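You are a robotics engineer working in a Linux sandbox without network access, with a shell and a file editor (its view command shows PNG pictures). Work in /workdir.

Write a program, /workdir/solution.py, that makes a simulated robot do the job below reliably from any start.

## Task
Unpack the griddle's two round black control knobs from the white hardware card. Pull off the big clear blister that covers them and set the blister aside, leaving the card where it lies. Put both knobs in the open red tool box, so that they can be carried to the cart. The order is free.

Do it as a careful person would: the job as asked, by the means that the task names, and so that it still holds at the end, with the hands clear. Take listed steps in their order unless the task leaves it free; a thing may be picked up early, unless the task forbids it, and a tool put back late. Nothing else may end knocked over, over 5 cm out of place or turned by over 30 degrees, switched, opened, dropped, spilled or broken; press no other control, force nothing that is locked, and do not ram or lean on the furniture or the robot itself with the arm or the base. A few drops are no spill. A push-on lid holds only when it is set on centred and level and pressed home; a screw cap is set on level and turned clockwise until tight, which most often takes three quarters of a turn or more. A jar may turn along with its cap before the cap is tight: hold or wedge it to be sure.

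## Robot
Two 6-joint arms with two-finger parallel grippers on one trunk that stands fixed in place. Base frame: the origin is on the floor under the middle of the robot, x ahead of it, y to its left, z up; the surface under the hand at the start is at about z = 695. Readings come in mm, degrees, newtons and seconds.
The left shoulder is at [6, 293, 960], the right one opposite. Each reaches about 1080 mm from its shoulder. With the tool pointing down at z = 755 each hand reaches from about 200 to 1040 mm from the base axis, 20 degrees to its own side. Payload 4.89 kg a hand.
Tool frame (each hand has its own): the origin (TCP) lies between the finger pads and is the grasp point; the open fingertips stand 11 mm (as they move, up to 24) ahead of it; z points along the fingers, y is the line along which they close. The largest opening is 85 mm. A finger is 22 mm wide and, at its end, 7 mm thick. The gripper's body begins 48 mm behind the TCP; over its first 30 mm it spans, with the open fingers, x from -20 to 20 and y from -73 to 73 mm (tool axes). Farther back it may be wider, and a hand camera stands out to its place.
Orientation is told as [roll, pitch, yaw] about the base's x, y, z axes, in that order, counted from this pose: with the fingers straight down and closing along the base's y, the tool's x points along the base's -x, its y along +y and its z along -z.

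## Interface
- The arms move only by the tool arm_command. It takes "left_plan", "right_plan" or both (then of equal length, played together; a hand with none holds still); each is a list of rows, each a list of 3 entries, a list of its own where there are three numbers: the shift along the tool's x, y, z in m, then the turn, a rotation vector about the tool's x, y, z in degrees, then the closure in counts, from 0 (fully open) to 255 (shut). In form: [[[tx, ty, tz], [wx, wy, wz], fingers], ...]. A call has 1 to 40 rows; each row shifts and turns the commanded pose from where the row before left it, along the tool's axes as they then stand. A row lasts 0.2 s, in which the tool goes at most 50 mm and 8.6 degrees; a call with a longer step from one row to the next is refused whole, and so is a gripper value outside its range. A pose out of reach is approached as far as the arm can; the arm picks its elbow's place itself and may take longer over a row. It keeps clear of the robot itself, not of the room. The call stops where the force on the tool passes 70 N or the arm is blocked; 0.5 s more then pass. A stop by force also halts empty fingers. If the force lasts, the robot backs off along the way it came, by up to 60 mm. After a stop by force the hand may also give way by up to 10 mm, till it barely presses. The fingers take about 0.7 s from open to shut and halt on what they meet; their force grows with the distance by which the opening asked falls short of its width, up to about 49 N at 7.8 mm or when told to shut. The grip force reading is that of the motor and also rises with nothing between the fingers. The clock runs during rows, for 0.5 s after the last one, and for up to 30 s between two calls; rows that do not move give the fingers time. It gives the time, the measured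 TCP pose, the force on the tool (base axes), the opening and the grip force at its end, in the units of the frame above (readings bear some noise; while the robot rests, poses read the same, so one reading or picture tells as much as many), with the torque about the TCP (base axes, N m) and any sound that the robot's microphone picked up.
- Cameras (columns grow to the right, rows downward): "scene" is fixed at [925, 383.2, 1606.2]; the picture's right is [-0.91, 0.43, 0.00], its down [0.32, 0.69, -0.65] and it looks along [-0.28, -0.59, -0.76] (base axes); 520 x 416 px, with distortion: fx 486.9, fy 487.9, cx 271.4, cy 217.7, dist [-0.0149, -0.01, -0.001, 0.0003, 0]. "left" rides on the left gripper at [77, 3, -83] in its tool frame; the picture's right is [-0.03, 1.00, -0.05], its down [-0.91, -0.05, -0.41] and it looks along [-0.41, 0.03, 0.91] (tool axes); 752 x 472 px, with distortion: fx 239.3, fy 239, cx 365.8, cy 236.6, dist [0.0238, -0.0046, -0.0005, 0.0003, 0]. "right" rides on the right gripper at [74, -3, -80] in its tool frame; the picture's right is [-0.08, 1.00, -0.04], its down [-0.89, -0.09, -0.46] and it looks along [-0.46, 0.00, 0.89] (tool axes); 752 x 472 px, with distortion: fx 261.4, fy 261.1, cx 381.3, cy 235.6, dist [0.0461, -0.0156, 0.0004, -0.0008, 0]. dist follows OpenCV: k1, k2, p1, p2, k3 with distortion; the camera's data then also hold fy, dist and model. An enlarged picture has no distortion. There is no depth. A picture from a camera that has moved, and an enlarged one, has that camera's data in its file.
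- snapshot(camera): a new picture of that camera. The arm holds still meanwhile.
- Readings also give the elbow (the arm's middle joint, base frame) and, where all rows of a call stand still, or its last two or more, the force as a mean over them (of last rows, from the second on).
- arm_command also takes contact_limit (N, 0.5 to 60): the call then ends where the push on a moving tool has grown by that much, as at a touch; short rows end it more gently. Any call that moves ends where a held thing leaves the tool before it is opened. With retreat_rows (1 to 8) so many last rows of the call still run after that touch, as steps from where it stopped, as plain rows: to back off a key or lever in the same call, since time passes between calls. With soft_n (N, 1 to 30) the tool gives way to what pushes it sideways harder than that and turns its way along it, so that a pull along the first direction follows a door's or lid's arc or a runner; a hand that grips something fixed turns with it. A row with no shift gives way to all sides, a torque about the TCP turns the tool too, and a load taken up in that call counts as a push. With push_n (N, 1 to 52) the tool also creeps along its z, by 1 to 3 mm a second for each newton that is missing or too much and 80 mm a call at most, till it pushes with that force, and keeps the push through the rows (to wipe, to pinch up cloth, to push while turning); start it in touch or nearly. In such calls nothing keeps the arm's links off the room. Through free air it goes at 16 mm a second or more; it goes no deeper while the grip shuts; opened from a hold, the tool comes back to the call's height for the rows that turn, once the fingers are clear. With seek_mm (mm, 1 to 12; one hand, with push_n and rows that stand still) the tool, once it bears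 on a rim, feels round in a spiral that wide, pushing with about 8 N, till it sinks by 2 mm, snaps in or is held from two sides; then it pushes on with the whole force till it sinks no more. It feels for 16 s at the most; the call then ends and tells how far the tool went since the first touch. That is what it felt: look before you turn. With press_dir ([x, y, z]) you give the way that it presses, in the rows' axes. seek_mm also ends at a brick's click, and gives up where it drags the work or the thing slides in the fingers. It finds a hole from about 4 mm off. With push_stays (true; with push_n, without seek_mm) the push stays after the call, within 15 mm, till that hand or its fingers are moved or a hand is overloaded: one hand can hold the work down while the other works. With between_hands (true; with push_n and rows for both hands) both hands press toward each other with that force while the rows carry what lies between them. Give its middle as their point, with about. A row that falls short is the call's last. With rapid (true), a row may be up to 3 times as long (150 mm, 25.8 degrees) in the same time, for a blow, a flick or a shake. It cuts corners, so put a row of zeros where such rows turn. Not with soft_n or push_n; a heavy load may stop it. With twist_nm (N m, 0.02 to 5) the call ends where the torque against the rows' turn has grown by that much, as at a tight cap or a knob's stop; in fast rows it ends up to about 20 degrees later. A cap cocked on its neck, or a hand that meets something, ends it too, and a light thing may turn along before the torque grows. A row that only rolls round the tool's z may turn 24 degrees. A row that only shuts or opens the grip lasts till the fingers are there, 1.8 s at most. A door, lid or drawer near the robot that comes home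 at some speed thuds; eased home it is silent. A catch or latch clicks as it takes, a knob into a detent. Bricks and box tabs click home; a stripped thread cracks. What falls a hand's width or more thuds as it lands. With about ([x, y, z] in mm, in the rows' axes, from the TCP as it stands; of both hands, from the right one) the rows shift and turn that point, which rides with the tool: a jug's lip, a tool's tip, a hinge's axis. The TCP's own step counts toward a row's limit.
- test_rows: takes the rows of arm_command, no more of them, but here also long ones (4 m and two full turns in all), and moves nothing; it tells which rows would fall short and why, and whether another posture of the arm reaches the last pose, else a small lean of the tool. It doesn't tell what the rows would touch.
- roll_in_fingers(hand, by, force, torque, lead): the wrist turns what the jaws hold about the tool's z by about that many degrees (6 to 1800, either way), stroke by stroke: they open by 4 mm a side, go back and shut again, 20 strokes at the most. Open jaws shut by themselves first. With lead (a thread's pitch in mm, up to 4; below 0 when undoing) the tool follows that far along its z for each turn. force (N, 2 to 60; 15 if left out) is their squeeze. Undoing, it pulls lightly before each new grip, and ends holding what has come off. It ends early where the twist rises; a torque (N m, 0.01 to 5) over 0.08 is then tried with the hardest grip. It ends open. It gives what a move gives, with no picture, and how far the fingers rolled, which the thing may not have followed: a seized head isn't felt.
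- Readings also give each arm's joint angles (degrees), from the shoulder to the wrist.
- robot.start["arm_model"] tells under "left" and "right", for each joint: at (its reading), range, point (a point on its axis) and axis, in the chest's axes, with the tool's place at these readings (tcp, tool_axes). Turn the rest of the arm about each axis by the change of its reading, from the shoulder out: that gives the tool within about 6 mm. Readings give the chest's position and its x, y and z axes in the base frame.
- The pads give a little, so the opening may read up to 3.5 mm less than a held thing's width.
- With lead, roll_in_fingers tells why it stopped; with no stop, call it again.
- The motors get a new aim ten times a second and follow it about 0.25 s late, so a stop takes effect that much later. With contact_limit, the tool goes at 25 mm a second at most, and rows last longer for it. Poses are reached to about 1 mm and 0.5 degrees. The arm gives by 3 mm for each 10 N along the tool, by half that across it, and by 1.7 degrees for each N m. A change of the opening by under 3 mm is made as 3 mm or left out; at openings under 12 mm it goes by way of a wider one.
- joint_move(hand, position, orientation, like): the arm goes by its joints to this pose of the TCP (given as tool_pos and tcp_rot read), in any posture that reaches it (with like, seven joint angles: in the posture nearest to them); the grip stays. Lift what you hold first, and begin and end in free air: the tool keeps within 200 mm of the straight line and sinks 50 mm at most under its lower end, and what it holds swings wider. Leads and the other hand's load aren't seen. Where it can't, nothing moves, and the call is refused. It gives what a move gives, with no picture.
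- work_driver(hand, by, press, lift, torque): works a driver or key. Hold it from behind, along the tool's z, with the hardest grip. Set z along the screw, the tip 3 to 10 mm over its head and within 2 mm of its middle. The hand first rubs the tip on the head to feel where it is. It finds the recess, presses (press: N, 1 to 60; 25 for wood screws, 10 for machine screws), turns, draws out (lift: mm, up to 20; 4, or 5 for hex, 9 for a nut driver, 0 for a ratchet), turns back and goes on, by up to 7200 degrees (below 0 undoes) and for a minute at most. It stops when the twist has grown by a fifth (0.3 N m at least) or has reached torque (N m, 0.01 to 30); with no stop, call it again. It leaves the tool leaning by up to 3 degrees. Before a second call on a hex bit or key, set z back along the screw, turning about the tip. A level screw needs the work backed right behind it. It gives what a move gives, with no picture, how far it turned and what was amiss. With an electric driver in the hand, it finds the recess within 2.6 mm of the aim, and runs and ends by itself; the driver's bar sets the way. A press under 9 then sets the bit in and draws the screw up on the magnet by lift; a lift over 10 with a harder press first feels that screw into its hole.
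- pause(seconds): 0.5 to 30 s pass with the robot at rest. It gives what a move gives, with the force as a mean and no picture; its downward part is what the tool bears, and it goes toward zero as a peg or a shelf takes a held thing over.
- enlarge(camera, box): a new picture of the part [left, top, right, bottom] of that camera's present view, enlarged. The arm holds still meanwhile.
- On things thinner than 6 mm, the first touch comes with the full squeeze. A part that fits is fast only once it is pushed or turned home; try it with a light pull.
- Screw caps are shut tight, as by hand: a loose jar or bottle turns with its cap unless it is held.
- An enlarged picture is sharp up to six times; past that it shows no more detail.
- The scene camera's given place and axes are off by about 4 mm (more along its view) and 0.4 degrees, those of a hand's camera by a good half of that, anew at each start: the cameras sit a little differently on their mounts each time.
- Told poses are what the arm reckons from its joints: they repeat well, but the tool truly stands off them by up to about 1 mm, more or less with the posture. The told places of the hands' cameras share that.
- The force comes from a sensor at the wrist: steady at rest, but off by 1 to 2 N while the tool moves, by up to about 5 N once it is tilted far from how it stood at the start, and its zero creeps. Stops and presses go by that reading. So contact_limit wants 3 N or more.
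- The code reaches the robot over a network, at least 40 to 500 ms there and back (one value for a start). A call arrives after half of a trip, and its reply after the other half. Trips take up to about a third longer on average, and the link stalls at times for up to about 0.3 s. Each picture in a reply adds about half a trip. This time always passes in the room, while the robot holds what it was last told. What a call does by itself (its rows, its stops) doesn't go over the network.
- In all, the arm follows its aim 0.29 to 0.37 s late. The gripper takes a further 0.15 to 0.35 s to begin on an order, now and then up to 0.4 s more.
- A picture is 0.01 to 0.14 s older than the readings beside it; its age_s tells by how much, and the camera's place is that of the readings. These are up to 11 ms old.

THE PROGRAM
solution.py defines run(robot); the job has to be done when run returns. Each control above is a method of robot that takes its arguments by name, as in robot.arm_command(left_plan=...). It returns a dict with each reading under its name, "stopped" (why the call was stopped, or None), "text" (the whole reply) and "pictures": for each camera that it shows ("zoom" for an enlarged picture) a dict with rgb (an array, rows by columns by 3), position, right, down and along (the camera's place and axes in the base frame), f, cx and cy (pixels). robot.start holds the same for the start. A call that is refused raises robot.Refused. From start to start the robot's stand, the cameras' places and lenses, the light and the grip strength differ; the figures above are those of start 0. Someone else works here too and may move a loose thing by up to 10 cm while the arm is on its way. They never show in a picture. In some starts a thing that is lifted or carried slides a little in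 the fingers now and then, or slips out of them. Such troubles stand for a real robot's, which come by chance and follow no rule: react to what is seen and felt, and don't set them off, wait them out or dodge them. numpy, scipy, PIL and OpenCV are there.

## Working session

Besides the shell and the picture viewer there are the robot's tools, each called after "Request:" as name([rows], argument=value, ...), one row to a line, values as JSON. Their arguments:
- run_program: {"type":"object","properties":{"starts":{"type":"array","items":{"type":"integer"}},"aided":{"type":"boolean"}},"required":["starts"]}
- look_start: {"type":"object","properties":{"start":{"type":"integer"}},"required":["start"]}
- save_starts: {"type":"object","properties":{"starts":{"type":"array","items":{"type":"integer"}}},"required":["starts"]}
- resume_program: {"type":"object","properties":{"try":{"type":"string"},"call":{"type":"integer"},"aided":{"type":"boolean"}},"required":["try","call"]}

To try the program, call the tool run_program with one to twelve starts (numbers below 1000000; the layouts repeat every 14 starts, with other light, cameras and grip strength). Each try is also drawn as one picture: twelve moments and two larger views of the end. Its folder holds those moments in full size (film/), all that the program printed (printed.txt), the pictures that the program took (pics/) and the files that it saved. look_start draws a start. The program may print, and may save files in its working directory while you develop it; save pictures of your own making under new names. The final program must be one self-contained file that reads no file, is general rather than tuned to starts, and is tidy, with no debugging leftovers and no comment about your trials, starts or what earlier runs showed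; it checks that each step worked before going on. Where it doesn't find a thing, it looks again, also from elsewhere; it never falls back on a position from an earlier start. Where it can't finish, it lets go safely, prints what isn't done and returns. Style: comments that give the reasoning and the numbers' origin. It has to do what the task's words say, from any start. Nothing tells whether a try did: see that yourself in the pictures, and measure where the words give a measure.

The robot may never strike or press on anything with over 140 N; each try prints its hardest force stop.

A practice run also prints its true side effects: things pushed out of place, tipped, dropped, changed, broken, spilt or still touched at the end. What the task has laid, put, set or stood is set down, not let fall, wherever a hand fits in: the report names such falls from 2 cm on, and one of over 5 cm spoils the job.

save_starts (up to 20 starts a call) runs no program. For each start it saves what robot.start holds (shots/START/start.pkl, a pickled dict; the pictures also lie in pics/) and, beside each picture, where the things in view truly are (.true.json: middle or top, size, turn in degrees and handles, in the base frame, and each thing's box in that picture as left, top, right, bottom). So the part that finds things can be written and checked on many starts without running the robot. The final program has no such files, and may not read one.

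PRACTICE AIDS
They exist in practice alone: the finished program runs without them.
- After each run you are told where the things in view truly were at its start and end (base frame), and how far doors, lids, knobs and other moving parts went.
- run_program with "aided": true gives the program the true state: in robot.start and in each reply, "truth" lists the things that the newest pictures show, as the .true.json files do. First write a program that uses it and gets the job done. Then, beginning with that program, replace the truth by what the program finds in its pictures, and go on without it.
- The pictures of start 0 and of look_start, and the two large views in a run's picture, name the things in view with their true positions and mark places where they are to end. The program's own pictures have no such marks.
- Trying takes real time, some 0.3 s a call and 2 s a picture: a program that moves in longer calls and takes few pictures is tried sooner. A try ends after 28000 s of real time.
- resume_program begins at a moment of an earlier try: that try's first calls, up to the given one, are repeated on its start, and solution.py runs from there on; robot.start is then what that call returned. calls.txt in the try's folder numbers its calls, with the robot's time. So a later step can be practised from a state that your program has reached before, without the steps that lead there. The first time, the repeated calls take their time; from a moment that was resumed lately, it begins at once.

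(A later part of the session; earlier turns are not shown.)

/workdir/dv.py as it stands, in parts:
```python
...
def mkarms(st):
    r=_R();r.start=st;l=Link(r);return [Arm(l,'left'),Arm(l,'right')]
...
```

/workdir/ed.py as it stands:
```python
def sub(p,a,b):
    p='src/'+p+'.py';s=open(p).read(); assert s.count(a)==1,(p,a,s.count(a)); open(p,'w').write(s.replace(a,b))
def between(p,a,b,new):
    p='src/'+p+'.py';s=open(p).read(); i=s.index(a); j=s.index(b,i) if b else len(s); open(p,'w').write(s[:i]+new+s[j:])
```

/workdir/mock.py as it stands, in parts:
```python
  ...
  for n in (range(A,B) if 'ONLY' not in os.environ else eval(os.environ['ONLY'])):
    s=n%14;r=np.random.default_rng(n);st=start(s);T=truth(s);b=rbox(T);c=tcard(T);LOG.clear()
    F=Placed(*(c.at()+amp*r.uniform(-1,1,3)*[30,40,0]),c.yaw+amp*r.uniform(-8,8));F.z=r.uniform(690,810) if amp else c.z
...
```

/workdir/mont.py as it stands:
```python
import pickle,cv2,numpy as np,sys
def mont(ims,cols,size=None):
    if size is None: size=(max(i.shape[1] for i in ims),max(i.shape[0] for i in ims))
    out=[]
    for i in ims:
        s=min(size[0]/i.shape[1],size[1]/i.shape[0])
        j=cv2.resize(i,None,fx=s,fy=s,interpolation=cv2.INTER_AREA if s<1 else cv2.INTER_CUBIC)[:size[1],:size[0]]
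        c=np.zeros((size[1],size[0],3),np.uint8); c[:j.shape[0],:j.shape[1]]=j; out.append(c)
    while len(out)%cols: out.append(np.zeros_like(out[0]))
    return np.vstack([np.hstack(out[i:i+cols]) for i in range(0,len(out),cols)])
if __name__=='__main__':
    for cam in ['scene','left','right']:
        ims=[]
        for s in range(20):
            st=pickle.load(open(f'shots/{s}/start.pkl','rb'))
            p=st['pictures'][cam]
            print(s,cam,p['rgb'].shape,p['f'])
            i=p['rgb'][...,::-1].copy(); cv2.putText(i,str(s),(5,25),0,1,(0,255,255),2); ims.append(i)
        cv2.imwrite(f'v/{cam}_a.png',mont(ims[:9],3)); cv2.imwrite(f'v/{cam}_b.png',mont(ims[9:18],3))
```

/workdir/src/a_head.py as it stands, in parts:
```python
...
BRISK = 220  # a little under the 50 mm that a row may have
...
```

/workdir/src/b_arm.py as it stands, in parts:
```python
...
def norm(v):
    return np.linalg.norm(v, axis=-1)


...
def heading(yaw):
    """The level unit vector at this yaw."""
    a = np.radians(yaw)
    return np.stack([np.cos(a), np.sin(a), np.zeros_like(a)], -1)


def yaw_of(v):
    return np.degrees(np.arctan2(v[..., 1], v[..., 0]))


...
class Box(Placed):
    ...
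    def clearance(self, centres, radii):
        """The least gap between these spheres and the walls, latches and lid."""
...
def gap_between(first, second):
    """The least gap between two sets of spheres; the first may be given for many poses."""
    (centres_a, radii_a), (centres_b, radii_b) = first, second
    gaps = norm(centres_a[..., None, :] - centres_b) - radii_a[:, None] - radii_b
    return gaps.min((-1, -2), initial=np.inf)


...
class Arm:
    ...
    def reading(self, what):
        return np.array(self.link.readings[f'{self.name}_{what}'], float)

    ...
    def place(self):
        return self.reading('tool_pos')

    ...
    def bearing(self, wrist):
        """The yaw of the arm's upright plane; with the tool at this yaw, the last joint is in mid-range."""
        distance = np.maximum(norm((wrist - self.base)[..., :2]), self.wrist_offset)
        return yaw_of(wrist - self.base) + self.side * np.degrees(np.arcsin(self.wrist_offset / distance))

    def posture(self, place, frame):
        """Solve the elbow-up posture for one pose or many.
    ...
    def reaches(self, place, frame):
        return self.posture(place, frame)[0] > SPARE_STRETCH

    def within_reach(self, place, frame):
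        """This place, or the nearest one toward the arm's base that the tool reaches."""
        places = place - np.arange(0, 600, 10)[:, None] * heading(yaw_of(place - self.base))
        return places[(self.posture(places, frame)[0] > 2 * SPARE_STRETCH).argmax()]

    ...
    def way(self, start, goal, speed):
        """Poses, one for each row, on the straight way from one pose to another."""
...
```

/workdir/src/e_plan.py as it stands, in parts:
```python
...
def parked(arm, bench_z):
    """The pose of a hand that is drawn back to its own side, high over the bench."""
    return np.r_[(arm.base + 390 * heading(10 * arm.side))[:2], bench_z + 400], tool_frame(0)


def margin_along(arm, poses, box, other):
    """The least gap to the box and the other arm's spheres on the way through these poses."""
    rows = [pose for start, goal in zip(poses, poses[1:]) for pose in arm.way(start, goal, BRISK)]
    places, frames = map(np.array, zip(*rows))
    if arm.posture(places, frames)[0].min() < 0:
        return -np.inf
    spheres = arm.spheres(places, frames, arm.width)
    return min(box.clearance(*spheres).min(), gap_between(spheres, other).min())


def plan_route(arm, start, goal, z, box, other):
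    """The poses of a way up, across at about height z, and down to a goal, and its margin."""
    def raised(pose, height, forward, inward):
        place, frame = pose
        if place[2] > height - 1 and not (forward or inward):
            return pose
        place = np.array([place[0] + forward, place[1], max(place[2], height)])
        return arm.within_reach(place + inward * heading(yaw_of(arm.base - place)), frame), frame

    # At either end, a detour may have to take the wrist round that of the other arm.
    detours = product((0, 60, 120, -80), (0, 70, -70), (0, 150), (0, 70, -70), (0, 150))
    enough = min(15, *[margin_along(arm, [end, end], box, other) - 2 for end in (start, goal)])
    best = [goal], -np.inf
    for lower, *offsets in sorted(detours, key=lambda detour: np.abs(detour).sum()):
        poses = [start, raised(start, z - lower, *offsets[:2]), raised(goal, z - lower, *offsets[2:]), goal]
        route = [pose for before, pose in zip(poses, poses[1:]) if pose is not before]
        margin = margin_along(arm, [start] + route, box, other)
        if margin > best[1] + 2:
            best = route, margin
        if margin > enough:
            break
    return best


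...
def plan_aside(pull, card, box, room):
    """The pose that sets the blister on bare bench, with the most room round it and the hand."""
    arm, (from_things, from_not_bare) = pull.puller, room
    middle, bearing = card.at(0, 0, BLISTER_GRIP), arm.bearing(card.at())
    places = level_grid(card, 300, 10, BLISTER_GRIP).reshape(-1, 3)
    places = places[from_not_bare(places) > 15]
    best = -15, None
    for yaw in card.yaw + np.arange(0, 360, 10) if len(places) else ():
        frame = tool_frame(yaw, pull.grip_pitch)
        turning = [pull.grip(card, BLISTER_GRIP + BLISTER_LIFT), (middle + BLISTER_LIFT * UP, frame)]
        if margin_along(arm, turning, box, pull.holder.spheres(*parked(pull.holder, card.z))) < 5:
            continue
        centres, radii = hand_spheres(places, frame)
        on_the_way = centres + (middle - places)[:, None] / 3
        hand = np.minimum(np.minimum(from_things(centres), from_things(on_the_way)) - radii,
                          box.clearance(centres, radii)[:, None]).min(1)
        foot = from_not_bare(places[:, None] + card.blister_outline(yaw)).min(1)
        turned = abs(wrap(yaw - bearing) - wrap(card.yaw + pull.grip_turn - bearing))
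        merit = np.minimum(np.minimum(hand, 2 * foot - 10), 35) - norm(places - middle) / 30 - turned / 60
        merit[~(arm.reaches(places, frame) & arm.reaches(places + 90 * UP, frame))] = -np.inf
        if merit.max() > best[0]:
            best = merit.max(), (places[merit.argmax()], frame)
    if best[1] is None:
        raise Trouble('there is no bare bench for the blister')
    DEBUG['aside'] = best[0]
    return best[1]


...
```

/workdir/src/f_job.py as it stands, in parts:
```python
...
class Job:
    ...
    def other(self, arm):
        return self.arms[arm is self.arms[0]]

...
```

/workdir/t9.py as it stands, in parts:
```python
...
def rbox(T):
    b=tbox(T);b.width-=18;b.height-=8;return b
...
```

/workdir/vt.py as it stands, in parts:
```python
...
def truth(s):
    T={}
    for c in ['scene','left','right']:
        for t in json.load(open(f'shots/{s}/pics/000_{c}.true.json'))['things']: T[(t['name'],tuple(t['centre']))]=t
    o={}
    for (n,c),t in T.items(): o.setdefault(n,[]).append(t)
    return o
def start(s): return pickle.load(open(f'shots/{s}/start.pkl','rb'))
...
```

```bash
cd /workdir && cat src/f_job.py
```

```text
# --------------------------------------------------------------------------
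# The job
# --------------------------------------------------------------------------

class Job:
    """What is known of the bench, and the steps that change it."""

    def __init__(self, robot):
        self.link = Link(robot)
        self.arms = [Arm(self.link, name) for name in ('left', 'right')]
        self.mounts = {camera: np.zeros(6) for camera in ('left', 'right', 'scene')}
        self.first_views = [View(camera, picture, self.mounts[camera], self.arms)
                            for camera, picture in robot.start['pictures'].items()]
        self.card = self.box = None
        self.worker = self.arms[0]
        self.load = None  # the pose at which the worker took up what it holds
        self.bench_views = []  # from above, with the blister still in its place
        self.pull = self.aside = None
        self.blister_loose = False
        self.load_width = 0.0
        self.set_down_count = self.seen_in_box = 0
        self.taken = []  # in the box's frame: where a knob lies, or the hand met something
        self.last_entry = None
        self.lost_at = []  # where the hand was when it lost a knob
        self.failed_yaws = []

    # ---- Moving and looking

    def other(self, arm):
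        return self.arms[arm is self.arms[0]]

    def travel(self, arm, goal, height=None):
        """Go to a pose; a long way leads over the bottles and mills on the bench."""
        if height is None:
            height = OVERHEAD if norm((goal[0] - arm.place)[:2]) > 200 else HOVER
        other = self.other(arm)
        route, margin = plan_route(arm, arm.aim, goal, self.card.z + height, self.box,
                                   other.spheres(*other.aim, other.width))
        if margin < -6:  # the spheres are a little fatter than the hand
            raise Trouble(f'the {arm.name} arm has no free way')
        for pose in route:
            arm.move(*pose, CARRY if self.load and arm is self.worker else BRISK)

    def park(self, arm):
        pose = parked(arm, self.card.z)
        if norm(arm.place - pose[0]) > 30:
            self.travel(arm, pose, OVERHEAD)

    def work_with(self, arm):
        self.park(self.other(arm))
        self.worker, self.last_entry = arm, None

    def look(self, camera):
        picture = self.link.call('snapshot', camera=camera)['pictures'][camera]
        return View(camera, picture, self.mounts[camera], self.arms)

    def look_down_on(self, target, height, yaw=None):
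        """A view from the worker's hand, as near above a place as the arm and the box allow."""
        arm = self.worker
        yaw = float(arm.bearing(target)) if yaw is None else yaw
        frame = tool_frame(yaw)
        # The camera sits some 75 mm behind the fingers, and sees a little farther ahead than back.
        places = [arm.within_reach(np.r_[target[:2], self.card.z + height + more] + 30 * heading(yaw), frame)
                  for more in range(0, 240, 30)]
        self.travel(arm, (max(places, key=lambda p: min(self.box.clearance(*hand_spheres(p, frame)), 25)), frame))
        return self.look(arm.name)

    def check_card(self, view, tolerance):
        """Take the card's place from this view; a move beyond the tolerance upsets the step."""
        found = find_again([view], self.card) or find_again([view, self.look('scene')], self.card)
        dbg('card', found, DEBUG['again'], found and distance_moved(self.card, found))
        if not found:
            raise Trouble('the card is not to be seen')
        before, self.card = self.card, found
        if distance_moved(before, found) > tolerance:
            raise Trouble('the card has moved')

    def view_box(self):
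        """From over the box's front, with the picture's long side along it, and from the scene camera."""
        return [self.look_down_on(self.box.at(-40), 380, self.box.yaw), self.look('scene')]

    def box_has_moved(self, views, tolerance):
        """Take the box's new place if it has been moved, and tell whether it has."""
        pose = self.worker.aim
        found = find_again(views, self.box) or find_again(self.view_box(), self.box)
        dbg('box', found, DEBUG['again'], found and distance_moved(self.box, found))
        if not found:
            raise Trouble('the tool box is not to be seen')
        moved = distance_moved(self.box, found) > tolerance
        if moved:
            self.box = found
        elif self.worker.aim is not pose:
            self.travel(self.worker, pose)
        return moved

    def feel_for_support(self, z):
        """Lower the load until it bears on something, which is expected with the tool at height z."""
        if not (self.worker.feel_down_to(z + 15, GUARDED) or self.worker.feel_down_to(z - 20, GENTLE)):
            raise Trouble('nothing was felt under the load')

    def let_go(self, highest_z, opening):
        """Open the jaws, unless the load was stopped too high to be standing; tell which."""
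        arm = self.worker
        if not arm.holds_something():
            raise Trouble('the load slipped out of the fingers')
        dbg('SETDOWN', arm.place[2] - highest_z)
        if arm.place[2] < highest_z:
            arm.set_opening(opening)
            self.load = None
        return not self.load

    # ---- Getting to know the bench

    def find_card_and_box(self):
        views = list(self.first_views)
        start_z = [arm.place[2] for arm in self.arms]
        lookouts = [(arm, z, arm.side * swing) for swing in (-20, 35, 5) for arm, z in zip(self.arms, start_z)]
        while True:
            # The hands start some 370 mm over the bench; the search allows for a quarter more or less.
            card = locate_card(views, min(start_z) - 370)
            if card:
                self.card, _ = fit_outline(views, card, paleness, (35, 14, 5, 3), [20, 20, 20, 5, 20], calibrate=True)
                self.box = search_box(views, self.card.z)
            if self.box:
                return
            if not lookouts:
                raise Trouble('the tool box was not found' if card else 'the hardware card was not found')
            arm, z, swing = lookouts.pop(0)
            arm.try_move(np.r_[(arm.base + 620 * heading(swing))[:2], z + 50], tool_frame(swing, -10))
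            views.append(self.look(arm.name))

    def calibrate_on_card(self, views, z_doubt):
        """Views from several sides and heights tell the card's place apart from the error of the camera's mount."""
        doubt = [20, 20, z_doubt, 5, 10]
        self.card, support = fit_outline(views, self.card, paleness, (25, 10, 4, 2), doubt, calibrate=True)
        dbg('STUDY', self.card, support, self.mounts[self.worker.name])
        self.box.z = self.card.z - 1
        if support < 0.8:
            raise Trouble('the views of the card disagree')

    def study_card_and_box(self):
        """Measure both closely; the open jaws clear the blister by as little as 3 mm a side."""
        views = []
        for swing, height in ((0, 270), (-100, 215), (100, 165)):
            views.append(self.look_down_on(self.card.at(), height, self.worker.bearing(self.card.at()) + swing))
            # Only from the first view on must the card stay where it is.
            self.check_card(views[-1], 20 if swing else np.inf)
        self.calibrate_on_card(views + [self.look('scene')], z_doubt=10)
        box_views = self.view_box()
        if self.box_has_moved(box_views, 30):
            raise Trouble('the tool box has moved')
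        # From afar, one end may have been taken at a wrong edge; so other guesses are tried as well.
        guesses = self.box, Box(*astuple(self.box)[:4], *USUAL_BOX), search_box(box_views, self.box.z)
        fits = [fit_outline(views + box_views, guess, blackness, (40, 25, 12, 6), [30, 30, 1, 8, 25, 35, 12])
                for guess in guesses if guess]
        self.box, _ = max(fits, key=lambda fit: fit[1])
        dbg('STUDY', self.box, [fit[1] for fit in fits])
        return views

    # ---- The blister

    def prepare_pull(self):
        """Choose the hands' parts, and a place for the blister while the view is still free."""
        pull = plan_pull([self.arms, self.arms[::-1]], self.card, self.box)
        self.work_with(pull.puller)
        views = self.study_card_and_box()
        pull = plan_pull([(pull.puller, pull.holder)], self.card, self.box)
        dbg('PULL', pull.puller.name, pull.grip_turn, pull.grip_pitch, pull.hold_turn)
        # From above the widest bare patch, the things round it hide none of it.
        places = level_grid(self.card, 250, 10).reshape(-1, 3)
        _, from_not_bare = map_room(views, self.card, self.box)
        patch = places[np.argmax(from_not_bare(places) - norm(places - self.card.at()) / 5)]
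        views.append(self.look_down_on(patch, OVERHEAD + 20))
        self.aside = plan_aside(pull, self.card, self.box, map_room(views, self.card, self.box))
        self.pull, self.bench_views = pull, views
        dbg('ASIDE', self.card.to_own(self.aside[0]), yaw_and_lean(self.aside[1])[0] - self.card.yaw, DEBUG['aside'])

    def hold_card_down(self):
        """The card is far lighter than the blister is tight, so it would come up with it."""
        pull, holder = self.pull, self.pull.holder
        holder.opening = pull.hold_opening(self.card)
        self.travel(holder, pull.hold(self.card, 50), OVERHEAD)
        self.check_card(self.look(pull.puller.name), 6)
        place, frame = pull.hold(self.card, 0)
        holder.move(place + 25 * UP, frame, CARRY)
        if not holder.feel_down_to(place[2] - 15, GENTLE):
            raise Trouble('the holding hand did not feel the card')
        too_high = holder.place[2] + 1 - place[2]  # the arm has given by 1 mm at the touch
        dbg('TOUCH', too_high)
        holder.press_down(HOLD_FORCE[0])
        if not pull.hold_turn and abs(too_high) < 9:  # any higher, a finger stands on the low blister
            self.card.z += too_high  # touch tells the height better than the cameras
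            self.calibrate_on_card(self.bench_views, z_doubt=0.2)

    def grip_blister(self, place, squeeze):
        """Bring the open jaws over the blister and shut them by so much under its width."""
        arm = self.worker
        # The blister's shoulders are round: a light touch on one only guides the jaws.
        arm.try_move(place, speed=1.5 * GENTLE, contact_limit=8)
        if norm(arm.place - place) > 15:
            raise Trouble('the jaws did not get over the blister')
        arm.set_opening(BLISTER_WIDTH * self.card.length - squeeze)
        self.blister_loose = True  # the squeeze alone may pop it off
        if not arm.holds_something():
            raise Trouble('the blister is not between the jaws')
        if arm.squeeze < 14:  # the pads lie higher up, where it is narrower
            arm.set_opening(arm.opening - 3)
        self.load = arm.aim

    def pull_until_loose(self):
        """Pull in steps of 2 mm, each of which adds up to 7 N.

        The card is a lever on its far edge, held half way along. So the holder
        presses with over twice the pull, or the card would lift and slap down
        as the blister pops.
        """
        arm = self.worker
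        for _ in range(9):
            self.pull.holder.press_down(np.clip(2.2 * (7 - arm.force[2]), *HOLD_FORCE))
            arm.move(arm.aim[0] + 2 * UP, speed=GENTLE)
        # The blister weighs next to nothing, so a lasting pull means that it still sticks.
        if arm.force[2] < -5 or not arm.holds_something():
            raise Trouble('the blister did not come off')

    def pull_blister_off(self, squeeze):
        self.prepare_pull()
        pull, arm = self.pull, self.worker
        self.travel(arm, pull.grip(self.card, HOVER))
        self.hold_card_down()
        arm.move(*pull.grip(self.card, 115))
        self.check_card(self.look(arm.name), 6)
        arm.move(*pull.grip(self.card, 70), CARRY)
        self.grip_blister(pull.grip(self.card, BLISTER_GRIP)[0], squeeze)
        self.pull_until_loose()
        arm.rise_to(self.card.z + BLISTER_GRIP + BLISTER_LIFT, CARRY / 2)
        # The robot may take the card under both pads for a held thing, and stop as they leave it.
        if pull.holder.try_move(*pull.hold(self.card, 50), CARRY / 2):
            pull.holder.move(*pull.hold(self.card, 50), CARRY / 2)
        self.park(pull.holder)

    def find_blister(self):
        """Where the blister lies, if it isn't in its own place over the knobs."""
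        arm, pairs = self.pull.puller, []
        self.work_with(arm)
        for before in self.bench_views[::-1]:
            self.travel(arm, before.hand_poses[arm.name])
            pairs.append((before, self.look(arm.name)))
        blister = search_blister(pairs, self.card)
        dbg('BLISTER', blister, DEBUG['blister'], TRUTH.get('knob blister'))
        return blister

    def take_up_blister(self, blister):
        """Take it from where it has fallen, with the hand tilted like it as far as there is room."""
        arm, other = self.worker, self.other(self.worker)
        place = blister.foot + (BLISTER_GRIP - 4) * turn(blister.tilt) @ UP  # deeper, for its height is less sure
        for share, turned in product((1, 0.5, 0), (0, 180)):
            tilt = turn(share * blister.tilt)
            frame = tilt @ tool_frame(blister.yaw + turned, self.pull.grip_pitch)
            above = place + 50 * tilt @ UP, frame
            if margin_along(arm, [above, (place, frame)], self.box, other.spheres(*other.aim)) > 5:
                break
        else:
            raise Trouble('the hand cannot get at the blister')
        self.travel(arm, above)
        self.grip_blister(place, LIGHT_SQUEEZE)
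        arm.move(*above, CARRY / 2)

    def carry_blister_aside(self):
        arm, (place, frame) = self.worker, self.aside
        # Turning over the card's middle sweeps over nothing that stands on the bench.
        arm.move(self.card.at(0, 0, BLISTER_GRIP + BLISTER_LIFT), frame, CARRY)
        arm.move(np.r_[place[:2], arm.aim[0][2]], speed=CARRY)
        self.feel_for_support(self.card.z + BLISTER_GRIP)
        if not self.let_go(self.card.z + BLISTER_GRIP + 25, WIDE_OPEN):  # it may have slid or tipped by 25 mm
            raise Trouble('something lies where the blister was to go')
        arm.rise_to(self.card.z + BLISTER_GRIP + 90, CARRY / 2)

    def remove_blister(self):
        for attempt in range(2 * TRIES):
            try:
                blister = self.find_blister() if self.blister_loose else None
                if not blister:
                    self.pull_blister_off(LIGHT_SQUEEZE + attempt / 2)
                elif self.card.distance(blister.foot + self.card.blister_outline(blister.yaw)).min() < 10:
                    self.take_up_blister(blister)
                else:
                    return  # it slipped out over the bench, and lies well aside
                self.carry_blister_aside()
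                return
            except Trouble as trouble:
                print(f'Trying again: {trouble}.')
                self.back_off()
        raise Trouble('the blister could not be set aside, and the knobs are not in the tool box')

    # ---- The knobs

    @property
    def diameter(self):
        return KNOB_DIAMETER * self.card.length

    def loose_knobs(self, view, middle):
        feet = search_knobs(view, np.r_[middle[:2], self.card.z], self.diameter)
        dbg('knobs', np.round(feet, 1).tolist(), DEBUG['knob'])
        return [foot for foot in feet if not self.box.contains(foot, -10)]

    @property
    def packed(self):
        return max(self.set_down_count, self.seen_in_box)

    def find_loose_knobs(self):
        """The knobs outside the box, the one to take first: on the card, where one was lost, or round about."""
        home = self.card.spot(BLISTER_MIDDLE)
        elsewhere = self.lost_at[::-1] if self.set_down_count < 2 else []
        if self.packed < 2:
            elsewhere += [home + 180 * heading(self.card.yaw + turned) for turned in (180, 270, 90, 0)]
        for middle, height in [(home, 200)] + [(place, OVERHEAD + 40) for place in elsewhere]:
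            view = self.look_down_on(middle, height)
            self.card = find_again([view], self.card) or self.card
            feet = self.loose_knobs(view, middle)
            for foot in feet:
                # Something round on top of a jar would seem to lie elsewhere in a second view.
                if self.card.distance(foot) < 0 or any(norm(again - foot) < 14 for again in self.loose_knobs(
                        self.look_down_on(foot, OVERHEAD, self.worker.bearing(foot) + 90), foot)):
                    return [foot] + feet
        return []

    def note_knobs_in_box(self, view):
        """Tell whether every knob that was set down or lost shows in the box."""
        self.box_has_moved([view, self.look('scene')], 10)
        at_most = min(self.set_down_count + len(self.lost_at), 2)
        feet = search_knobs(view, self.box.at(0, 0, BOX_FLOOR), self.diameter, self.box)[:at_most]
        dbg('in box', np.round(feet, 1).tolist(), DEBUG['knob'])
        self.taken += map(self.box.to_own, feet)
        self.seen_in_box = max(self.seen_in_box, len(feet))
        return len(feet) == at_most

    def look_into_box(self):
        """First from just over the rim, where the hand last went in; then from higher up."""
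        if self.last_entry:
            self.travel(self.worker, self.last_entry)
            if self.note_knobs_in_box(self.look(self.worker.name)):
                return
        self.note_knobs_in_box(self.look_down_on(self.box.at(), OVERHEAD + 40, self.box.yaw))

    def choose_set_down(self, arms, pitches):
        taken = [self.box.to_base(place) for place in self.taken]
        plans = [plan_set_down(arm, self.box, self.diameter, self.card.at(), taken, pitches, not self.packed)
                 for arm in arms]
        if not any(plans):
            raise Trouble('no free place in the tool box can be reached')
        # Changing arms has to be worth 4 mm of room.
        plan = max(filter(None, plans), key=lambda plan: plan.merit + 4 * (plan.arm is self.worker))
        dbg('DOWN', plan.arm.name, plan.pitch, self.box.to_own(plan.floor[0]), [p and round(p.merit) for p in plans])
        return plan

    def pick_knob(self, feet, pitch):
        arm = self.worker
        foot = feet[0]
        for _ in range(TRIES):
            others = [other for other in feet if norm(other - foot) > self.diameter / 2]
            pick = plan_pick(arm, foot, pitch, others, self.card, self.box, self.failed_yaws)
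            dbg('PICK', foot, DEBUG['pick'])
            if not pick:
                raise Trouble('the hand cannot get at a knob')
            place, frame = pick
            arm.opening = self.diameter + KNOB_PLAY
            self.travel(arm, (place + 80 * UP, frame))
            view = self.look(arm.name)
            feet = self.loose_knobs(view, foot)
            # From so near, a knob that lies tilted has no round outline, but its place is still black.
            if all(norm(other - foot) > self.diameter / 2 for other in feet):
                if (view.shade(level_grid(Placed(*foot, 0), 15, 3, 18)) > 0.5).mean() > 0.6:
                    feet.append(foot)
            if not feet:
                raise Trouble('a knob is no longer where it was seen')
            before, foot = foot, min(feet, key=lambda other: norm(other - place))
            if norm(foot - before) < 6:
                place = place + (foot - before) / 2
                break
        self.failed_yaws.append(yaw_and_lean(frame)[0])
        arm.move(place + 45 * UP, speed=CARRY)
        if arm.feel_down_to(place[2], GUARDED):
            if arm.place[2] > place[2] + 18:  # the pads would miss the skirt
                raise Trouble('the jaws did not get over a knob')
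            arm.move(arm.place + 4 * UP)  # the fingertips advance as they shut
        arm.set_opening(0)
        self.load, self.load_width = arm.aim, arm.width
        if arm.width < 0.55 * self.diameter:
            raise Trouble('the jaws missed a knob')
        arm.rise_to(place[2] + 60, CARRY / 2)
        if not arm.holds_something():
            raise Trouble('a knob stayed behind')
        self.failed_yaws = []

    def lower_into_box(self, plan):
        """Set the knob down and come out again the same way; tell whether the floor was reached."""
        arm, (place, frame) = plan.arm, plan.floor
        last_stretch = place + 0.15 * (plan.entry[0] - place)
        stopped = arm.try_move(last_stretch, frame, GUARDED, contact_limit=7)
        if not stopped:
            self.feel_for_support(place[2])
        # The knob narrows upward: where the jaws have closed further, it hangs lower by up to its height.
        slid = arm.width < self.load_width - 2
        self.taken.append(self.box.to_own(place - KNOB_GRIP * UP))
        reached = self.let_go(place[2] + (42 if slid else 18), self.diameter + 10)
        self.set_down_count += reached
        if not stopped:
            arm.move(last_stretch, frame, CARRY / 2)
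        arm.move(*plan.entry, CARRY)
        return reached

    def pack_knob(self, feet):
        plan = self.choose_set_down(self.arms, (0, 10, -10, 20, -20, 30, 40))
        arm = plan.arm
        self.work_with(arm)
        # Taken at the pitch that it is set down with, the knob lands level. But beyond
        # 15 degrees the wrist would come down among the things that stand round the card.
        self.pick_knob(feet, np.clip(plan.pitch, -15, 15))
        for _ in range(TRIES):
            self.last_entry = plan.entry
            # 20 mm more on the way take even a knob that has slid in the fingers over the rim.
            self.travel(arm, plan.entry, plan.entry[0][2] + 20 - self.card.z)
            if not self.box_has_moved([self.look(arm.name), self.look('scene')], 10) and self.lower_into_box(plan):
                return
            plan = self.choose_set_down([arm], plan.pitch + np.array([0, 12, -12]))
        raise Trouble('the hand did not get down to the floor of the box')

    def pack_knobs(self):
        for _ in range(3 * TRIES):
            try:
                # A lost knob may have fallen into the box; at the end, both should show there.
                if self.lost_at or self.set_down_count == 2:
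                    self.look_into_box()
                if self.set_down_count == self.seen_in_box == 2 or not (feet := self.find_loose_knobs()):
                    break
                self.pack_knob(feet)
            except Trouble as trouble:
                print(f'Trying again: {trouble}.')
                self.back_off()
        else:
            raise Trouble('a knob could not be got into the tool box')
        if self.packed < 2:
            raise Trouble(f'only {self.packed} of the 2 knobs could be found and put into the tool box')

    # ---- The whole

    def put_back(self):
        """Lower the load where it was taken up or, if the way there is barred, where the hand is."""
        arm, (place, frame) = self.worker, self.load
        if norm((arm.place - place)[:2]) > 10:
            with suppress(Trouble):
                self.travel(arm, (place + 60 * UP, frame), arm.place[2] - self.card.z)
        if arm.holds_something():
            arm.feel_down_to(place[2], 1.5 * GENTLE)

    def back_off(self):
        """Put back what is still held, open the hand and lift both off the work."""
        arm = self.worker
        if self.load and arm.holds_something():
            self.put_back()
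        if self.load and not arm.holds_something():
            self.lost_at.append(arm.place)
        self.load = None
        arm.set_opening(max(arm.opening, arm.width + 14))
        for low in (arm, self.other(arm)):
            if self.card and low.place[2] < self.card.z + 100:
                low.try_move(low.within_reach(low.place + 60 * UP, low.frame), speed=CARRY / 2)
        arm.opening = WIDE_OPEN

    def do(self):
        self.find_card_and_box()
        self.remove_blister()
        self.lost_at = []
        self.pack_knobs()
        self.park(self.worker)


def run(robot):
    job = Job(robot)
    try:
        job.do()
        print('Done: the blister lies aside and both knobs are in the tool box.')
    except Trouble as trouble:
        print(f'Not done: {trouble}.')
        with suppress(Trouble):
            job.back_off()
```

```bash
cd /workdir && cat dv.py t19.py t16.py ed.py lint.py lg.sh src/dbg.py; ls shots | wc -l; ls runs | tail -12
```

```text
import time,sys,warnings
exec(''.join(open(f'src/{n}.py').read() for n in('a_head','b_arm','c_vision','d_more','e_plan') if __import__('os').path.exists(f'src/{n}.py')))
from vt import start,truth,run_pics
from mont import mont
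class _R: pass
def mkarms(st):
    r=_R();r.start=st;l=Link(r);return [Arm(l,'left'),Arm(l,'right')]
def start_views(s):
    st=start(s);arms=mkarms(st);M={c:np.zeros(6) for c in('scene','left','right')}
    return [View(c,st['pictures'][c],M[c],arms) for c in ('left','right','scene')],M,arms
def run_views(run,M,arms):
    out=[]
    for p in run_pics(run):
        arms[0].link.readings.update(p['readings']); v=View(p['cam'],p['pic'],M[p['cam']],arms); v.truth=p['truth']; v.rgb=p['pic']['rgb']; v.readings=p['readings']; out.append(v)
    return out
def tcard(T): c=T['hardware card'][0]; return Card(*c['centre'][:2],c['foot_top_z'][0]+1,c['yaw'],c['size'][0])
def tbox(T): c=T['tool box'][0]; return Box(*c['centre'][:2],c['foot_top_z'][0],c['yaw']+90,c['size'][1],c['size'][0],c['size'][2])
def err(a,b):
    if a is None: return None
    d=np.array(astuple(a))-astuple(b);d[3]=wrap(d[3]);d[:3]=b.axes()@d[:3];return np.round(d,1).tolist()
def img(c): return np.clip(np.nan_to_num(np.exp(c)-12,nan=0)+np.isnan(c)*np.array([0,0,160]),0,255).astype(np.uint8)[...,::-1].copy()
from dv import *
from t9 import rbox
o=[]
for s in [*range(28),41,*range(100,160)]:
    A=mkarms(start(s));b=rbox(truth(s))
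    o.append([s,min(norm((a.place-a.base)[:2]) for a in A),min(a.posture(*a.aim)[0] for a in A),min(b.clearance(*a.spheres(*a.aim)) for a in A),gap_between(*[a.spheres(*a.aim) for a in A]),min(a.place[2] for a in A)-b.z,max(a.place[2] for a in A)-b.z])
o=np.array(o)
for k,n in enumerate('dist spare box gap zmin zmax'.split(),1): i=o[:,k].argsort();print(n,[(int(o[j,0]),int(o[j,k])) for j in [*i[:5],i[-1]]])
from dv import *
from t9 import rbox
for s in range(int(sys.argv[1]),int(sys.argv[2]),2):
    V,M,arms=start_views(s);T=truth(s);tc=tcard(T);tb=rbox(T)
    z=min(a.place[2] for a in arms)-370
    lengths = USUAL_CARD_LENGTH * 1.13 ** np.arange(-2, 3)
    seen=''.join(v.camera[0] for v in V if search_card(v,z,lengths))
    c=locate_card(V,z)
    o=[]
    for reaches in((12,5,3),(35,14,5,3)):
        for m in M.values(): m[:]=0
        c2,sup=fit_outline(V,c,paleness,reaches,[20,20,20,5,20],calibrate=True)
        b=search_box(V,c2.z)
        o.append(f"{sup:.2f} {np.round(err(c2,tc)).astype(int).tolist()} m{norm(M['scene'][3:]):.1f} b{DEBUG['box']:.2f} {b and round(distance_moved(b,tb))}")
    print(s,seen,' | '.join(o),flush=True)
def sub(p,a,b):
    p='src/'+p+'.py';s=open(p).read(); assert s.count(a)==1,(p,a,s.count(a)); open(p,'w').write(s.replace(a,b))
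def between(p,a,b,new):
    p='src/'+p+'.py';s=open(p).read(); i=s.index(a); j=s.index(b,i) if b else len(s); open(p,'w').write(s[:i]+new+s[j:])
import ast,builtins,sys,symtable
src=open('solution.py').read();t=ast.parse(src);top=symtable.symtable(src,'s','exec')
G={s.get_name() for s in top.get_symbols() if s.is_assigned() or s.is_imported() or s.is_namespace()};used=set()
def walk(tb):
    for s in tb.get_symbols():
        n=s.get_name()
        if s.is_referenced() and (s.is_global() or tb is top):
            used.add(n)
            if n not in G and not hasattr(builtins,n): print('undefined',n,tb.get_name())
    for c in tb.get_children(): walk(c)
walk(top);print('unused globals',G-used-{'run'})
defs={n.name for n in ast.walk(t) if isinstance(n,ast.FunctionDef)}|{n.attr for n in ast.walk(t) if isinstance(n,ast.Attribute) and isinstance(n.ctx,ast.Store)}|{n.target.id for n in ast.walk(t) if isinstance(n,ast.AnnAssign)}
import numpy as np,cv2;from scipy import ndimage;from scipy.spatial.transform import Rotation
known=set().union(*map(dir,(np,np.ndarray,np.linalg,np.random,np.random.Generator,cv2,ndimage,Rotation,list,dict,str)))
at={n.attr for n in ast.walk(t) if isinstance(n,ast.Attribute) and isinstance(n.ctx,ast.Load)}
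print('unknown attrs',at-defs-known);print('unused attrs',defs-at-used-{n.id for n in ast.walk(t) if isinstance(n,ast.Name)})
print('long',[i+1 for i,l in enumerate(src.split('\n')) if len(l)>120][:20])
cut -d'#' -f1 runs/$1/log.txt | grep -v snapshot | sed -E 's/([0-9]+\.[0-9]{1,2})[0-9]+/\1/g; s/np.float64//g; s/stopped in row [0-9]+ \((left|right) hand\)//; s/; the commanded pose.*//' | cut -c1-${2:-170}

import pickle as _pk
_log=open('log.txt','w'); _pics=[]; TRUTH={}
def dbg(*a): print(*a,file=_log,flush=True)
def _note(r):
    seen={}
    for t in r.get('truth') or []: seen.setdefault(t['name'],[]).append(t)
    TRUTH.update(seen)
_call=Link.call
def _dcall(self,control,**kw):
    r=_call(self,control,**kw); _note(r); R=self.readings
    _dcall.n+=1
    if control=='arm_command':
        h='left' if 'left_plan' in kw else 'right'
        tail=r['text'].split('chest axes')[1].split(']]',1)[1].strip().replace('\n',' | ')
        dbg(_dcall.n,R['clock'],h[0],len(kw[h+'_plan']),R[h+'_tool_pos'],R[h+'_tcp_rot'],'F',R[h+'_wrist_force'],'w',R[h+'_grip_width'],R[h+'_grip_force'],tail.replace("the force on the tool changed by as much as was asked; the commanded pose now lies on the row's line, as far along as the tool got",'TOUCH'),
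            *(['#',[(t['centre'],t['tilt']) for n in('knob blister','control knob') for t in TRUTH.get(n,[])]] if TRUTH else []))
    elif r.get('pictures'):
        for k,p in r['pictures'].items():
            _pics.append(dict(cam=kw['camera'],kind=k,call=_dcall.n,truth=r.get('truth'),readings={a:b for a,b in R.items() if a.startswith(('left_','right_'))},meta={a:b for a,b in p.items() if a!='rgb'}))
        _pk.dump(_pics,open('pics.pkl','wb')); dbg(_dcall.n,R['clock'],control,kw,'pic',len(_pics)-1)
    else: dbg(_dcall.n,control,r['text'][:200] if control=='test_rows' else '')
    return r
_dcall.n=0
Link.call=_dcall
np.set_printoptions(precision=1,suppress=True)
89
019_start35
019_start36
019_start37
020_start38
020_start39
020_start40
020_start41
020_start42
020_start45
022_start42
023_start42
024_start42
```

```bash
cd /workdir && cat > t20.py <<'E'
from dv import *
from t9 import rbox
rows=[]
for s in [*range(28),41,*range(100,160)]:
    st=start(s);A=mkarms(st);b=rbox(truth(s))
    for a in A:
        d=a.place-a.base
        rows.append((round(norm(d[:2])),s,a.name,np.round(a.place).tolist(),np.round(a.reading('tcp_rot')).tolist(),round(float(yaw_of(d))),round(float(a.bearing(a.place))),np.round(a.reading('joint angles')).tolist(),round(a.place[2]-b.z)))
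rows.sort()
for r in rows[:12]+rows[-4:]: print(r)
print(min(r[5] for r in rows),max(r[5] for r in rows), np.abs([r[4] for r in rows]).max(0))
E
python t20.py
```

```text
(210, 41, 'left', [268.0, 391.0, 1233.0], [0.0, 0.0, 0.0], -8, 32, [-32.0, -41.0, 0.0, 101.0, 60.0, 90.0, -32.0], 450)
(269, 149, 'left', [326.0, 455.0, 1228.0], [0.0, -0.0, 0.0], 8, 37, [-37.0, -32.0, 0.0, 100.0, 67.0, 90.0, -38.0], 444)
(273, 19, 'right', [321.0, -500.0, 1123.0], [-0.0, 0.0, -0.0], -17, -46, [-46.0, -36.0, 0.0, 117.0, 81.0, 90.0, -46.0], 394)
(316, 131, 'right', [369.0, -485.0, 1111.0], [0.0, 0.0, 0.0], -12, -37, [-37.0, -29.0, 0.0, 116.0, 87.0, 90.0, -37.0], 382)
(321, 125, 'left', [359.0, 536.0, 1182.0], [0.0, 0.0, 0.0], 21, 46, [-46.0, -27.0, 0.0, 104.0, 77.0, 90.0, -46.0], 399)
(332, 138, 'left', [372.0, 534.0, 1213.0], [0.0, 0.0, -0.0], 20, 44, [-44.0, -24.0, 0.0, 98.0, 74.0, 90.0, -44.0], 409)
(338, 127, 'left', [393.0, 480.0, 1177.0], [0.0, 0.0, 0.0], 10, 34, [-34.0, -24.0, 0.0, 104.0, 80.0, 90.0, -34.0], 370)
(342, 103, 'right', [389.0, -514.0, 1140.0], [0.0, 0.0, 0.0], -16, -39, [-39.0, -24.0, 0.0, 109.0, 85.0, 90.0, -39.0], 411)
(346, 152, 'left', [402.0, 475.0, 1159.0], [0.0, -0.0, -0.0], 9, 32, [-32.0, -24.0, 0.0, 106.0, 83.0, 90.0, -32.0], 355)
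(347, 113, 'left', [394.0, 513.0, 1228.0], [0.0, 0.0, 0.0], 16, 38, [-38.0, -21.0, 0.0, 94.0, 73.0, 90.0, -38.0], 421)
(348, 1, 'left', [408.0, 433.0, 1234.0], [0.0, 0.0, 0.0], 2, 25, [-25.0, -21.0, 0.0, 93.0, 72.0, 90.0, -25.0], 428)
(353, 124, 'left', [410.0, 473.0, 1213.0], [0.0, 0.0, 0.0], 9, 31, [-31.0, -21.0, 0.0, 96.0, 75.0, 90.0, -31.0], 409)
(647, 150, 'left', [673.0, 213.0, 1049.0], [0.0, 0.0, 0.0], -19, -7, [7.0, 20.0, 0.0, 80.0, 100.0, 90.0, 7.0], 344)
(658, 103, 'left', [561.0, -7.0, 1077.0], [0.0, 0.0, 0.0], -40, -29, [29.0, 21.0, 0.0, 74.0, 95.0, 90.0, 29.0], 348)
(679, 159, 'left', [559.0, -40.0, 1080.0], [0.0, 0.0, 0.0], -43, -31, [31.0, 24.0, 0.0, 70.0, 94.0, 90.0, 31.0], 351)
(686, 117, 'left', [558.0, -52.0, 1073.0], [0.0, 0.0, 0.0], -43, -32, [32.0, 25.0, 0.0, 69.0, 94.0, 90.0, 32.0], 344)
-57 57 [0. 0. 0.]
```

```bash
cd /workdir && export OMP_NUM_THREADS=1 && cp -r src src_v4 && python - <<'E'
from ed import *
between('e_plan','def margin_along(','def plan_route(','''def gaps_along(arm, poses, box, other):
    """For each row of the way through these poses, the gap to the box and the other arm's spheres.

    It counts up to 20 mm, and lies far below 0 for a row that is out of reach.
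    """
    rows = [pose for start, goal in zip(poses, poses[1:]) for pose in arm.way(start, goal, BRISK)]
    places, frames = map(np.array, zip(*rows))
    spheres = arm.spheres(places, frames, arm.width)
    gaps = np.minimum(box.clearance(*spheres), gap_between(spheres, other))
    return np.minimum(gaps, 20) - 1000 * (arm.posture(places, frames)[0] < 0)


''')
sub('e_plan','''    enough = min(15, *[margin_along(arm, [end, end], box, other) - 2 for end in (start, goal)])
''','''    enough = np.clip(min(gaps_along(arm, [end, end], box, other)[0] for end in (start, goal)) - 2, -5, 15)
''')
sub('e_plan','''        margin = margin_along(arm, [start] + route, box, other)
''','''        gaps = gaps_along(arm, [start] + route, box, other)
        # An arm that stands in a tight spot may leave it, as long as it gets no tighter.
        leaving = np.cumprod((gaps[:-1] < 0) & (gaps[:-1] > gaps[0] - 2)).sum()
        margin = gaps[leaving:].min()
''')
sub('e_plan','if margin_along(arm, turning, box, pull.holder.spheres(*parked(pull.holder, card.z))) < 5:','if gaps_along(arm, turning, box, pull.holder.spheres(*parked(pull.holder, card.z))).min() < 5:')
sub('f_job','if margin_along(arm, [above, (place, frame)], self.box, other.spheres(*other.aim)) > 5:','if gaps_along(arm, [above, (place, frame)], self.box, other.spheres(*other.aim)).min() > 5:')
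sub('b_arm','''        """This place, or the nearest one toward the arm's base that the tool reaches."""
        places = place - np.arange(0, 600, 10)[:, None] * heading(yaw_of(place - self.base))
''','''        """This place, or the nearest one that the tool reaches on the line from the arm's base."""
        inward = np.array(sorted(range(-200, 600, 10), key=abs))
        places = place - inward[:, None] * heading(yaw_of(place - self.base))
''')
E
grep -n margin_along src/*.py *.py | grep -v -e backup -e solution
sed -i "s/    s=n%14;r=/    s=n if 'OWN' in os.environ else n%14;r=/" mock.py
(OWN=1 ONLY='[41,19,149,131,125]+list(range(100,124))' python mock.py 0 0 0 > m1.txt 2>&1 &) ; OWN=1 ONLY='list(range(126,160))' python mock.py 0 0 0 > m2.txt 2>&1; sleep 5; cut -c1-210 m1.txt m2.txt
```

```text
41 41 ok {'spare': -1000, 'box': 18, 'gap': 17, '@spare': 'pull_blister_off/prepare_pull/study_card_and_box/look_down_on/travel'} [('left', 90, 0, 0)] [('l', 0, [24, None]), ('l', 10, [23, None])] 216 5.3
19 19 ok {'spare': 61, 'box': 26, 'gap': 17} [('right', 90, 0, 0)] [('r', 0, [None, 25]), ('r', 0, [None, 25])] 216 4.6
149 149 ok {'spare': 13, 'box': 28, 'gap': 21} [('left', 90, 0, 0)] [('l', 0, [24, None]), ('l', 10, [23, None])] 212 4.7
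131 131 ok {'spare': 60, 'box': 26, 'gap': 17} [('right', 90, 0, 0)] [('r', 0, [None, 25]), ('r', 0, [None, 25])] 213 4.8
125 125 ok {'spare': 14, 'box': 18, 'gap': 17} [('left', 90, 0, 0)] [('l', 0, [24, None]), ('l', 10, [23, None])] 214 5.1
100 100 ok {'spare': 8, 'box': 22, 'gap': 20} [('right', 90, 0, 0)] [('r', 20, [-1, 17]), ('r', 30, [None, 16])] 208 2.8
101 101 ok {'spare': 6, 'box': 17, 'gap': 25} [('right', 90, 0, 0)] [('r', 20, [None, 12]), ('r', 30, [None, 12])] 207 2.6
102 102 ok {'spare': 6, 'box': 12, 'gap': 22} [('right', 90, 0, 0)] [('l', 30, [14, None]), ('l', 10, [11, None])] 219 2.6
103 103 ok {'spare': 60, 'box': 26, 'gap': 17} [('right', 90, 0, 0)] [('r', 0, [None, 25]), ('r', 0, [None, 25])] 212 4.7
104 104 ok {'spare': 36, 'box': 15, 'gap': 18} [('left', 90, 0, 0)] [('l', 0, [24, None]), ('l', 10, [23, None])] 213 5.0
105 105 ok {'spare': 11, 'box': 21, 'gap': 18} [('right', 90, 0, 0)] [('r', 0, [14, 23]), ('r', 10, [8, 23])] 210 3.3
106 106 ok {'spare': 12, 'box': 23, 'gap': 24} [('right', -90, 0, 0)] [('l', 0, [21, 8]), ('l', 30, [20, 6])] 211 2.9
107 107 ok {'spare': 13, 'box': 28, 'gap': 21} [('left', 90, 0, 0)] [('l', 0, [24, None]), ('l', 10, [23, None])] 209 4.8
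108 108 ok {'spare': 7, 'box': 14, 'gap': 16} [('right', -90, 0, 0)] [('r', 10, [15, 13]), ('r', 30, [12, 12])] 208 2.9
109 109 ok {'spare': 12, 'box': 18, 'gap': 12} [('right', 90, 0, 0)] [('r', 10, [15, 18]), ('r', 30, [12, 17])] 212 3.2
110 110 ok {'spare': 18, 'box': 26, 'gap': 15} [('left', 90, 0, 0)] [('l', 10, [22, None]), ('l', 20, [22, None])] 215 5.5
111 111 ok {'spare': 14, 'box': 18, 'gap': 16} [('left', 90, 0, 0)] [('l', 0, [24, None]), ('l', 10, [23, None])] 212 5.1
112 112 ok {'spare': 7, 'box': 26, 'gap': 12} [('right', 90, 0, 0)] [('r', 20, [-12, 22]), ('r', 20, [-5, 22])] 210 3.6
113 113 ok {'spare': 13, 'box': 25, 'gap': 10} [('left', 90, 20, 0)] [('l', 0, [25, None]), ('l', 0, [25, None])] 210 7.0
114 114 ok {'spare': 8, 'box': 22, 'gap': 20} [('right', 90, 0, 0)] [('r', 20, [-1, 17]), ('r', 30, [None, 16])] 207 2.8
115 115 ok {'spare': 6, 'box': 17, 'gap': 25} [('right', 90, 0, 0)] [('r', 20, [None, 12]), ('r', 30, [None, 12])] 208 2.7
116 116 ok {'spare': 5, 'box': 16, 'gap': 22} [('right', 90, 0, 0)] [('l', 30, [14, None]), ('l', 10, [13, None])] 220 2.8
117 117 ok {'spare': 61, 'box': 26, 'gap': 17} [('right', 90, 0, 0)] [('r', 0, [None, 25]), ('r', 0, [None, 25])] 214 4.9
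118 118 ok {'spare': 35, 'box': 15, 'gap': 18} [('left', 90, 0, 0)] [('l', 0, [24, None]), ('l', 10, [23, None])] 213 5.3
119 119 ok {'spare': 11, 'box': 21, 'gap': 18} [('right', 90, 0, 0)] [('r', 0, [14, 23]), ('r', 10, [8, 23])] 210 3.4
120 120 ok {'spare': 12, 'box': 23, 'gap': 24} [('right', -90, 0, 0)] [('l', 0, [21, 8]), ('l', 30, [20, 6])] 213 2.9
121 121 ok {'spare': 13, 'box': 28, 'gap': 21} [('left', 90, 0, 0)] [('l', 0, [24, None]), ('l', 10, [23, None])] 212 4.6
122 122 ok {'spare': 7, 'box': 14, 'gap': 16} [('right', -90, 0, 0)] [('r', 10, [15, 13]), ('r', 30, [12, 12])] 207 2.8
123 123 ok {'spare': 12, 'box': 18, 'gap': 12} [('right', 90, 0, 0)] [('r', 10, [15, 18]), ('r', 30, [12, 17])] 212 3.2
Counter({'ok': 29})
126 126 ok {'spare': 7, 'box': 26, 'gap': 12} [('right', 90, 0, 0)] [('r', 20, [-12, 22]), ('r', 20, [-5, 22])] 210 3.7
127 127 ok {'spare': 13, 'box': 25, 'gap': 10} [('left', 90, 20, 0)] [('l', 0, [25, None]), ('l', 0, [25, None])] 209 6.7
128 128 ok {'spare': 8, 'box': 22, 'gap': 20} [('right', 90, 0, 0)] [('r', 20, [-1, 17]), ('r', 30, [None, 16])] 207 2.8
129 129 ok {'spare': 6, 'box': 17, 'gap': 25} [('right', 90, 0, 0)] [('r', 20, [None, 12]), ('r', 30, [None, 12])] 207 2.6
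130 130 ok {'spare': 5, 'box': 16, 'gap': 22} [('right', 90, 0, 0)] [('l', 30, [14, None]), ('l', 10, [13, None])] 219 2.7
131 131 ok {'spare': 60, 'box': 26, 'gap': 17} [('right', 90, 0, 0)] [('r', 0, [None, 25]), ('r', 0, [None, 25])] 213 4.9
132 132 ok {'spare': 36, 'box': 15, 'gap': 18} [('left', 90, 0, 0)] [('l', 0, [24, None]), ('l', 10, [23, None])] 213 5.2
133 133 ok {'spare': 11, 'box': 16, 'gap': 18} [('right', 90, 0, 0)] [('r', 0, [14, 23]), ('r', 10, [8, 23])] 209 3.4
134 134 ok {'spare': 12, 'box': 23, 'gap': 24} [('right', -90, 0, 0)] [('l', 0, [21, 8]), ('l', 30, [20, 6])] 213 2.9
135 135 ok {'spare': 13, 'box': 28, 'gap': 21} [('left', 90, 0, 0)] [('l', 0, [24, None]), ('l', 10, [23, None])] 211 4.6
136 136 ok {'spare': 7, 'box': 14, 'gap': 16} [('right', -90, 0, 0)] [('r', 10, [15, 13]), ('r', 30, [12, 12])] 212 2.8
137 137 ok {'spare': 11, 'box': 18, 'gap': 12} [('right', 90, 0, 0)] [('r', 10, [15, 18]), ('r', 30, [12, 17])] 211 3.1
138 138 ok {'spare': 18, 'box': 26, 'gap': 15} [('left', 90, 0, 0)] [('l', 10, [22, None]), ('l', 20, [22, None])] 215 5.3
139 139 ok {'spare': 14, 'box': 18, 'gap': 16} [('left', 90, 0, 0)] [('l', 0, [24, None]), ('l', 10, [23, None])] 212 5.3
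140 140 ok {'spare': 7, 'box': 26, 'gap': 12} [('right', 90, 0, 0)] [('r', 20, [-12, 22]), ('r', 20, [-5, 22])] 210 3.8
141 141 ok {'spare': 13, 'box': 25, 'gap': 10} [('left', 90, 20, 0)] [('l', 0, [25, None]), ('l', 0, [25, None])] 210 7.0
142 142 ok {'spare': 8, 'box': 22, 'gap': 20} [('right', 90, 0, 0)] [('r', 20, [-1, 17]), ('r', 30, [None, 16])] 207 2.8
143 143 ok {'spare': 4, 'box': 18, 'gap': 26, '@spare': 'pack_knobs/pack_knob/lower_into_box'} [('right', 90, 0, 0)] [('r', 30, [None, 13]), ('r', -20, [None, 15])] 202 2.7
144 144 ok {'spare': 6, 'box': 12, 'gap': 22} [('right', 90, 0, 0)] [('l', 30, [14, None]), ('l', 10, [11, None])] 219 2.8
145 145 ok {'spare': 61, 'box': 26, 'gap': 17} [('right', 90, 0, 0)] [('r', 0, [None, 25]), ('r', 0, [None, 25])] 216 4.8
146 146 ok {'spare': 36, 'box': 15, 'gap': 18} [('left', 90, 0, 0)] [('l', 0, [24, None]), ('l', 10, [23, None])] 214 5.3
147 147 ok {'spare': 11, 'box': 16, 'gap': 18} [('right', 90, 0, 0)] [('r', 0, [14, 23]), ('r', 10, [8, 23])] 209 3.5
148 148 ok {'spare': 12, 'box': 23, 'gap': 24} [('right', -90, 0, 0)] [('l', 0, [21, 8]), ('l', 30, [20, 6])] 213 3.0
149 149 ok {'spare': 13, 'box': 28, 'gap': 21} [('left', 90, 0, 0)] [('l', 0, [24, None]), ('l', 10, [23, None])] 212 4.7
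150 150 ok {'spare': 7, 'box': 14, 'gap': 16} [('right', -90, 0, 0)] [('r', 10, [15, 13]), ('r', 30, [12, 12])] 212 2.8
151 151 ok {'spare': 11, 'box': 18, 'gap': 12} [('right', 90, 0, 0)] [('r', 10, [15, 18]), ('r', 30, [12, 17])] 211 3.2
152 152 ok {'spare': 18, 'box': 26, 'gap': 15} [('left', 90, 0, 0)] [('l', 10, [22, None]), ('l', 20, [22, None])] 211 5.5
153 153 ok {'spare': 14, 'box': 18, 'gap': 17} [('left', 90, 0, 0)] [('l', 0, [24, None]), ('l', 10, [23, None])] 214 5.1
154 154 ok {'spare': 7, 'box': 26, 'gap': 12} [('right', 90, 0, 0)] [('r', 20, [-12, 22]), ('r', 20, [-5, 22])] 207 3.6
155 155 ok {'spare': 13, 'box': 25, 'gap': 10} [('left', 90, 20, 0)] [('l', 0, [25, None]), ('l', 0, [25, None])] 213 6.7
156 156 ok {'spare': 8, 'box': 22, 'gap': 20} [('right', 90, 0, 0)] [('r', 20, [-1, 17]), ('r', 30, [None, 16])] 208 2.7
157 157 ok {'spare': 6, 'box': 17, 'gap': 25} [('right', 90, 0, 0)] [('r', 20, [None, 12]), ('r', 30, [None, 12])] 206 2.6
158 158 ok {'spare': 5, 'box': 16, 'gap': 22} [('right', 90, 0, 0)] [('l', 30, [14, None]), ('l', 10, [13, None])] 219 2.6
159 159 ok {'spare': 60, 'box': 26, 'gap': 17} [('right', 90, 0, 0)] [('r', 0, [None, 25]), ('r', 0, [None, 25])] 216 4.7
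Counter({'ok': 34})
```

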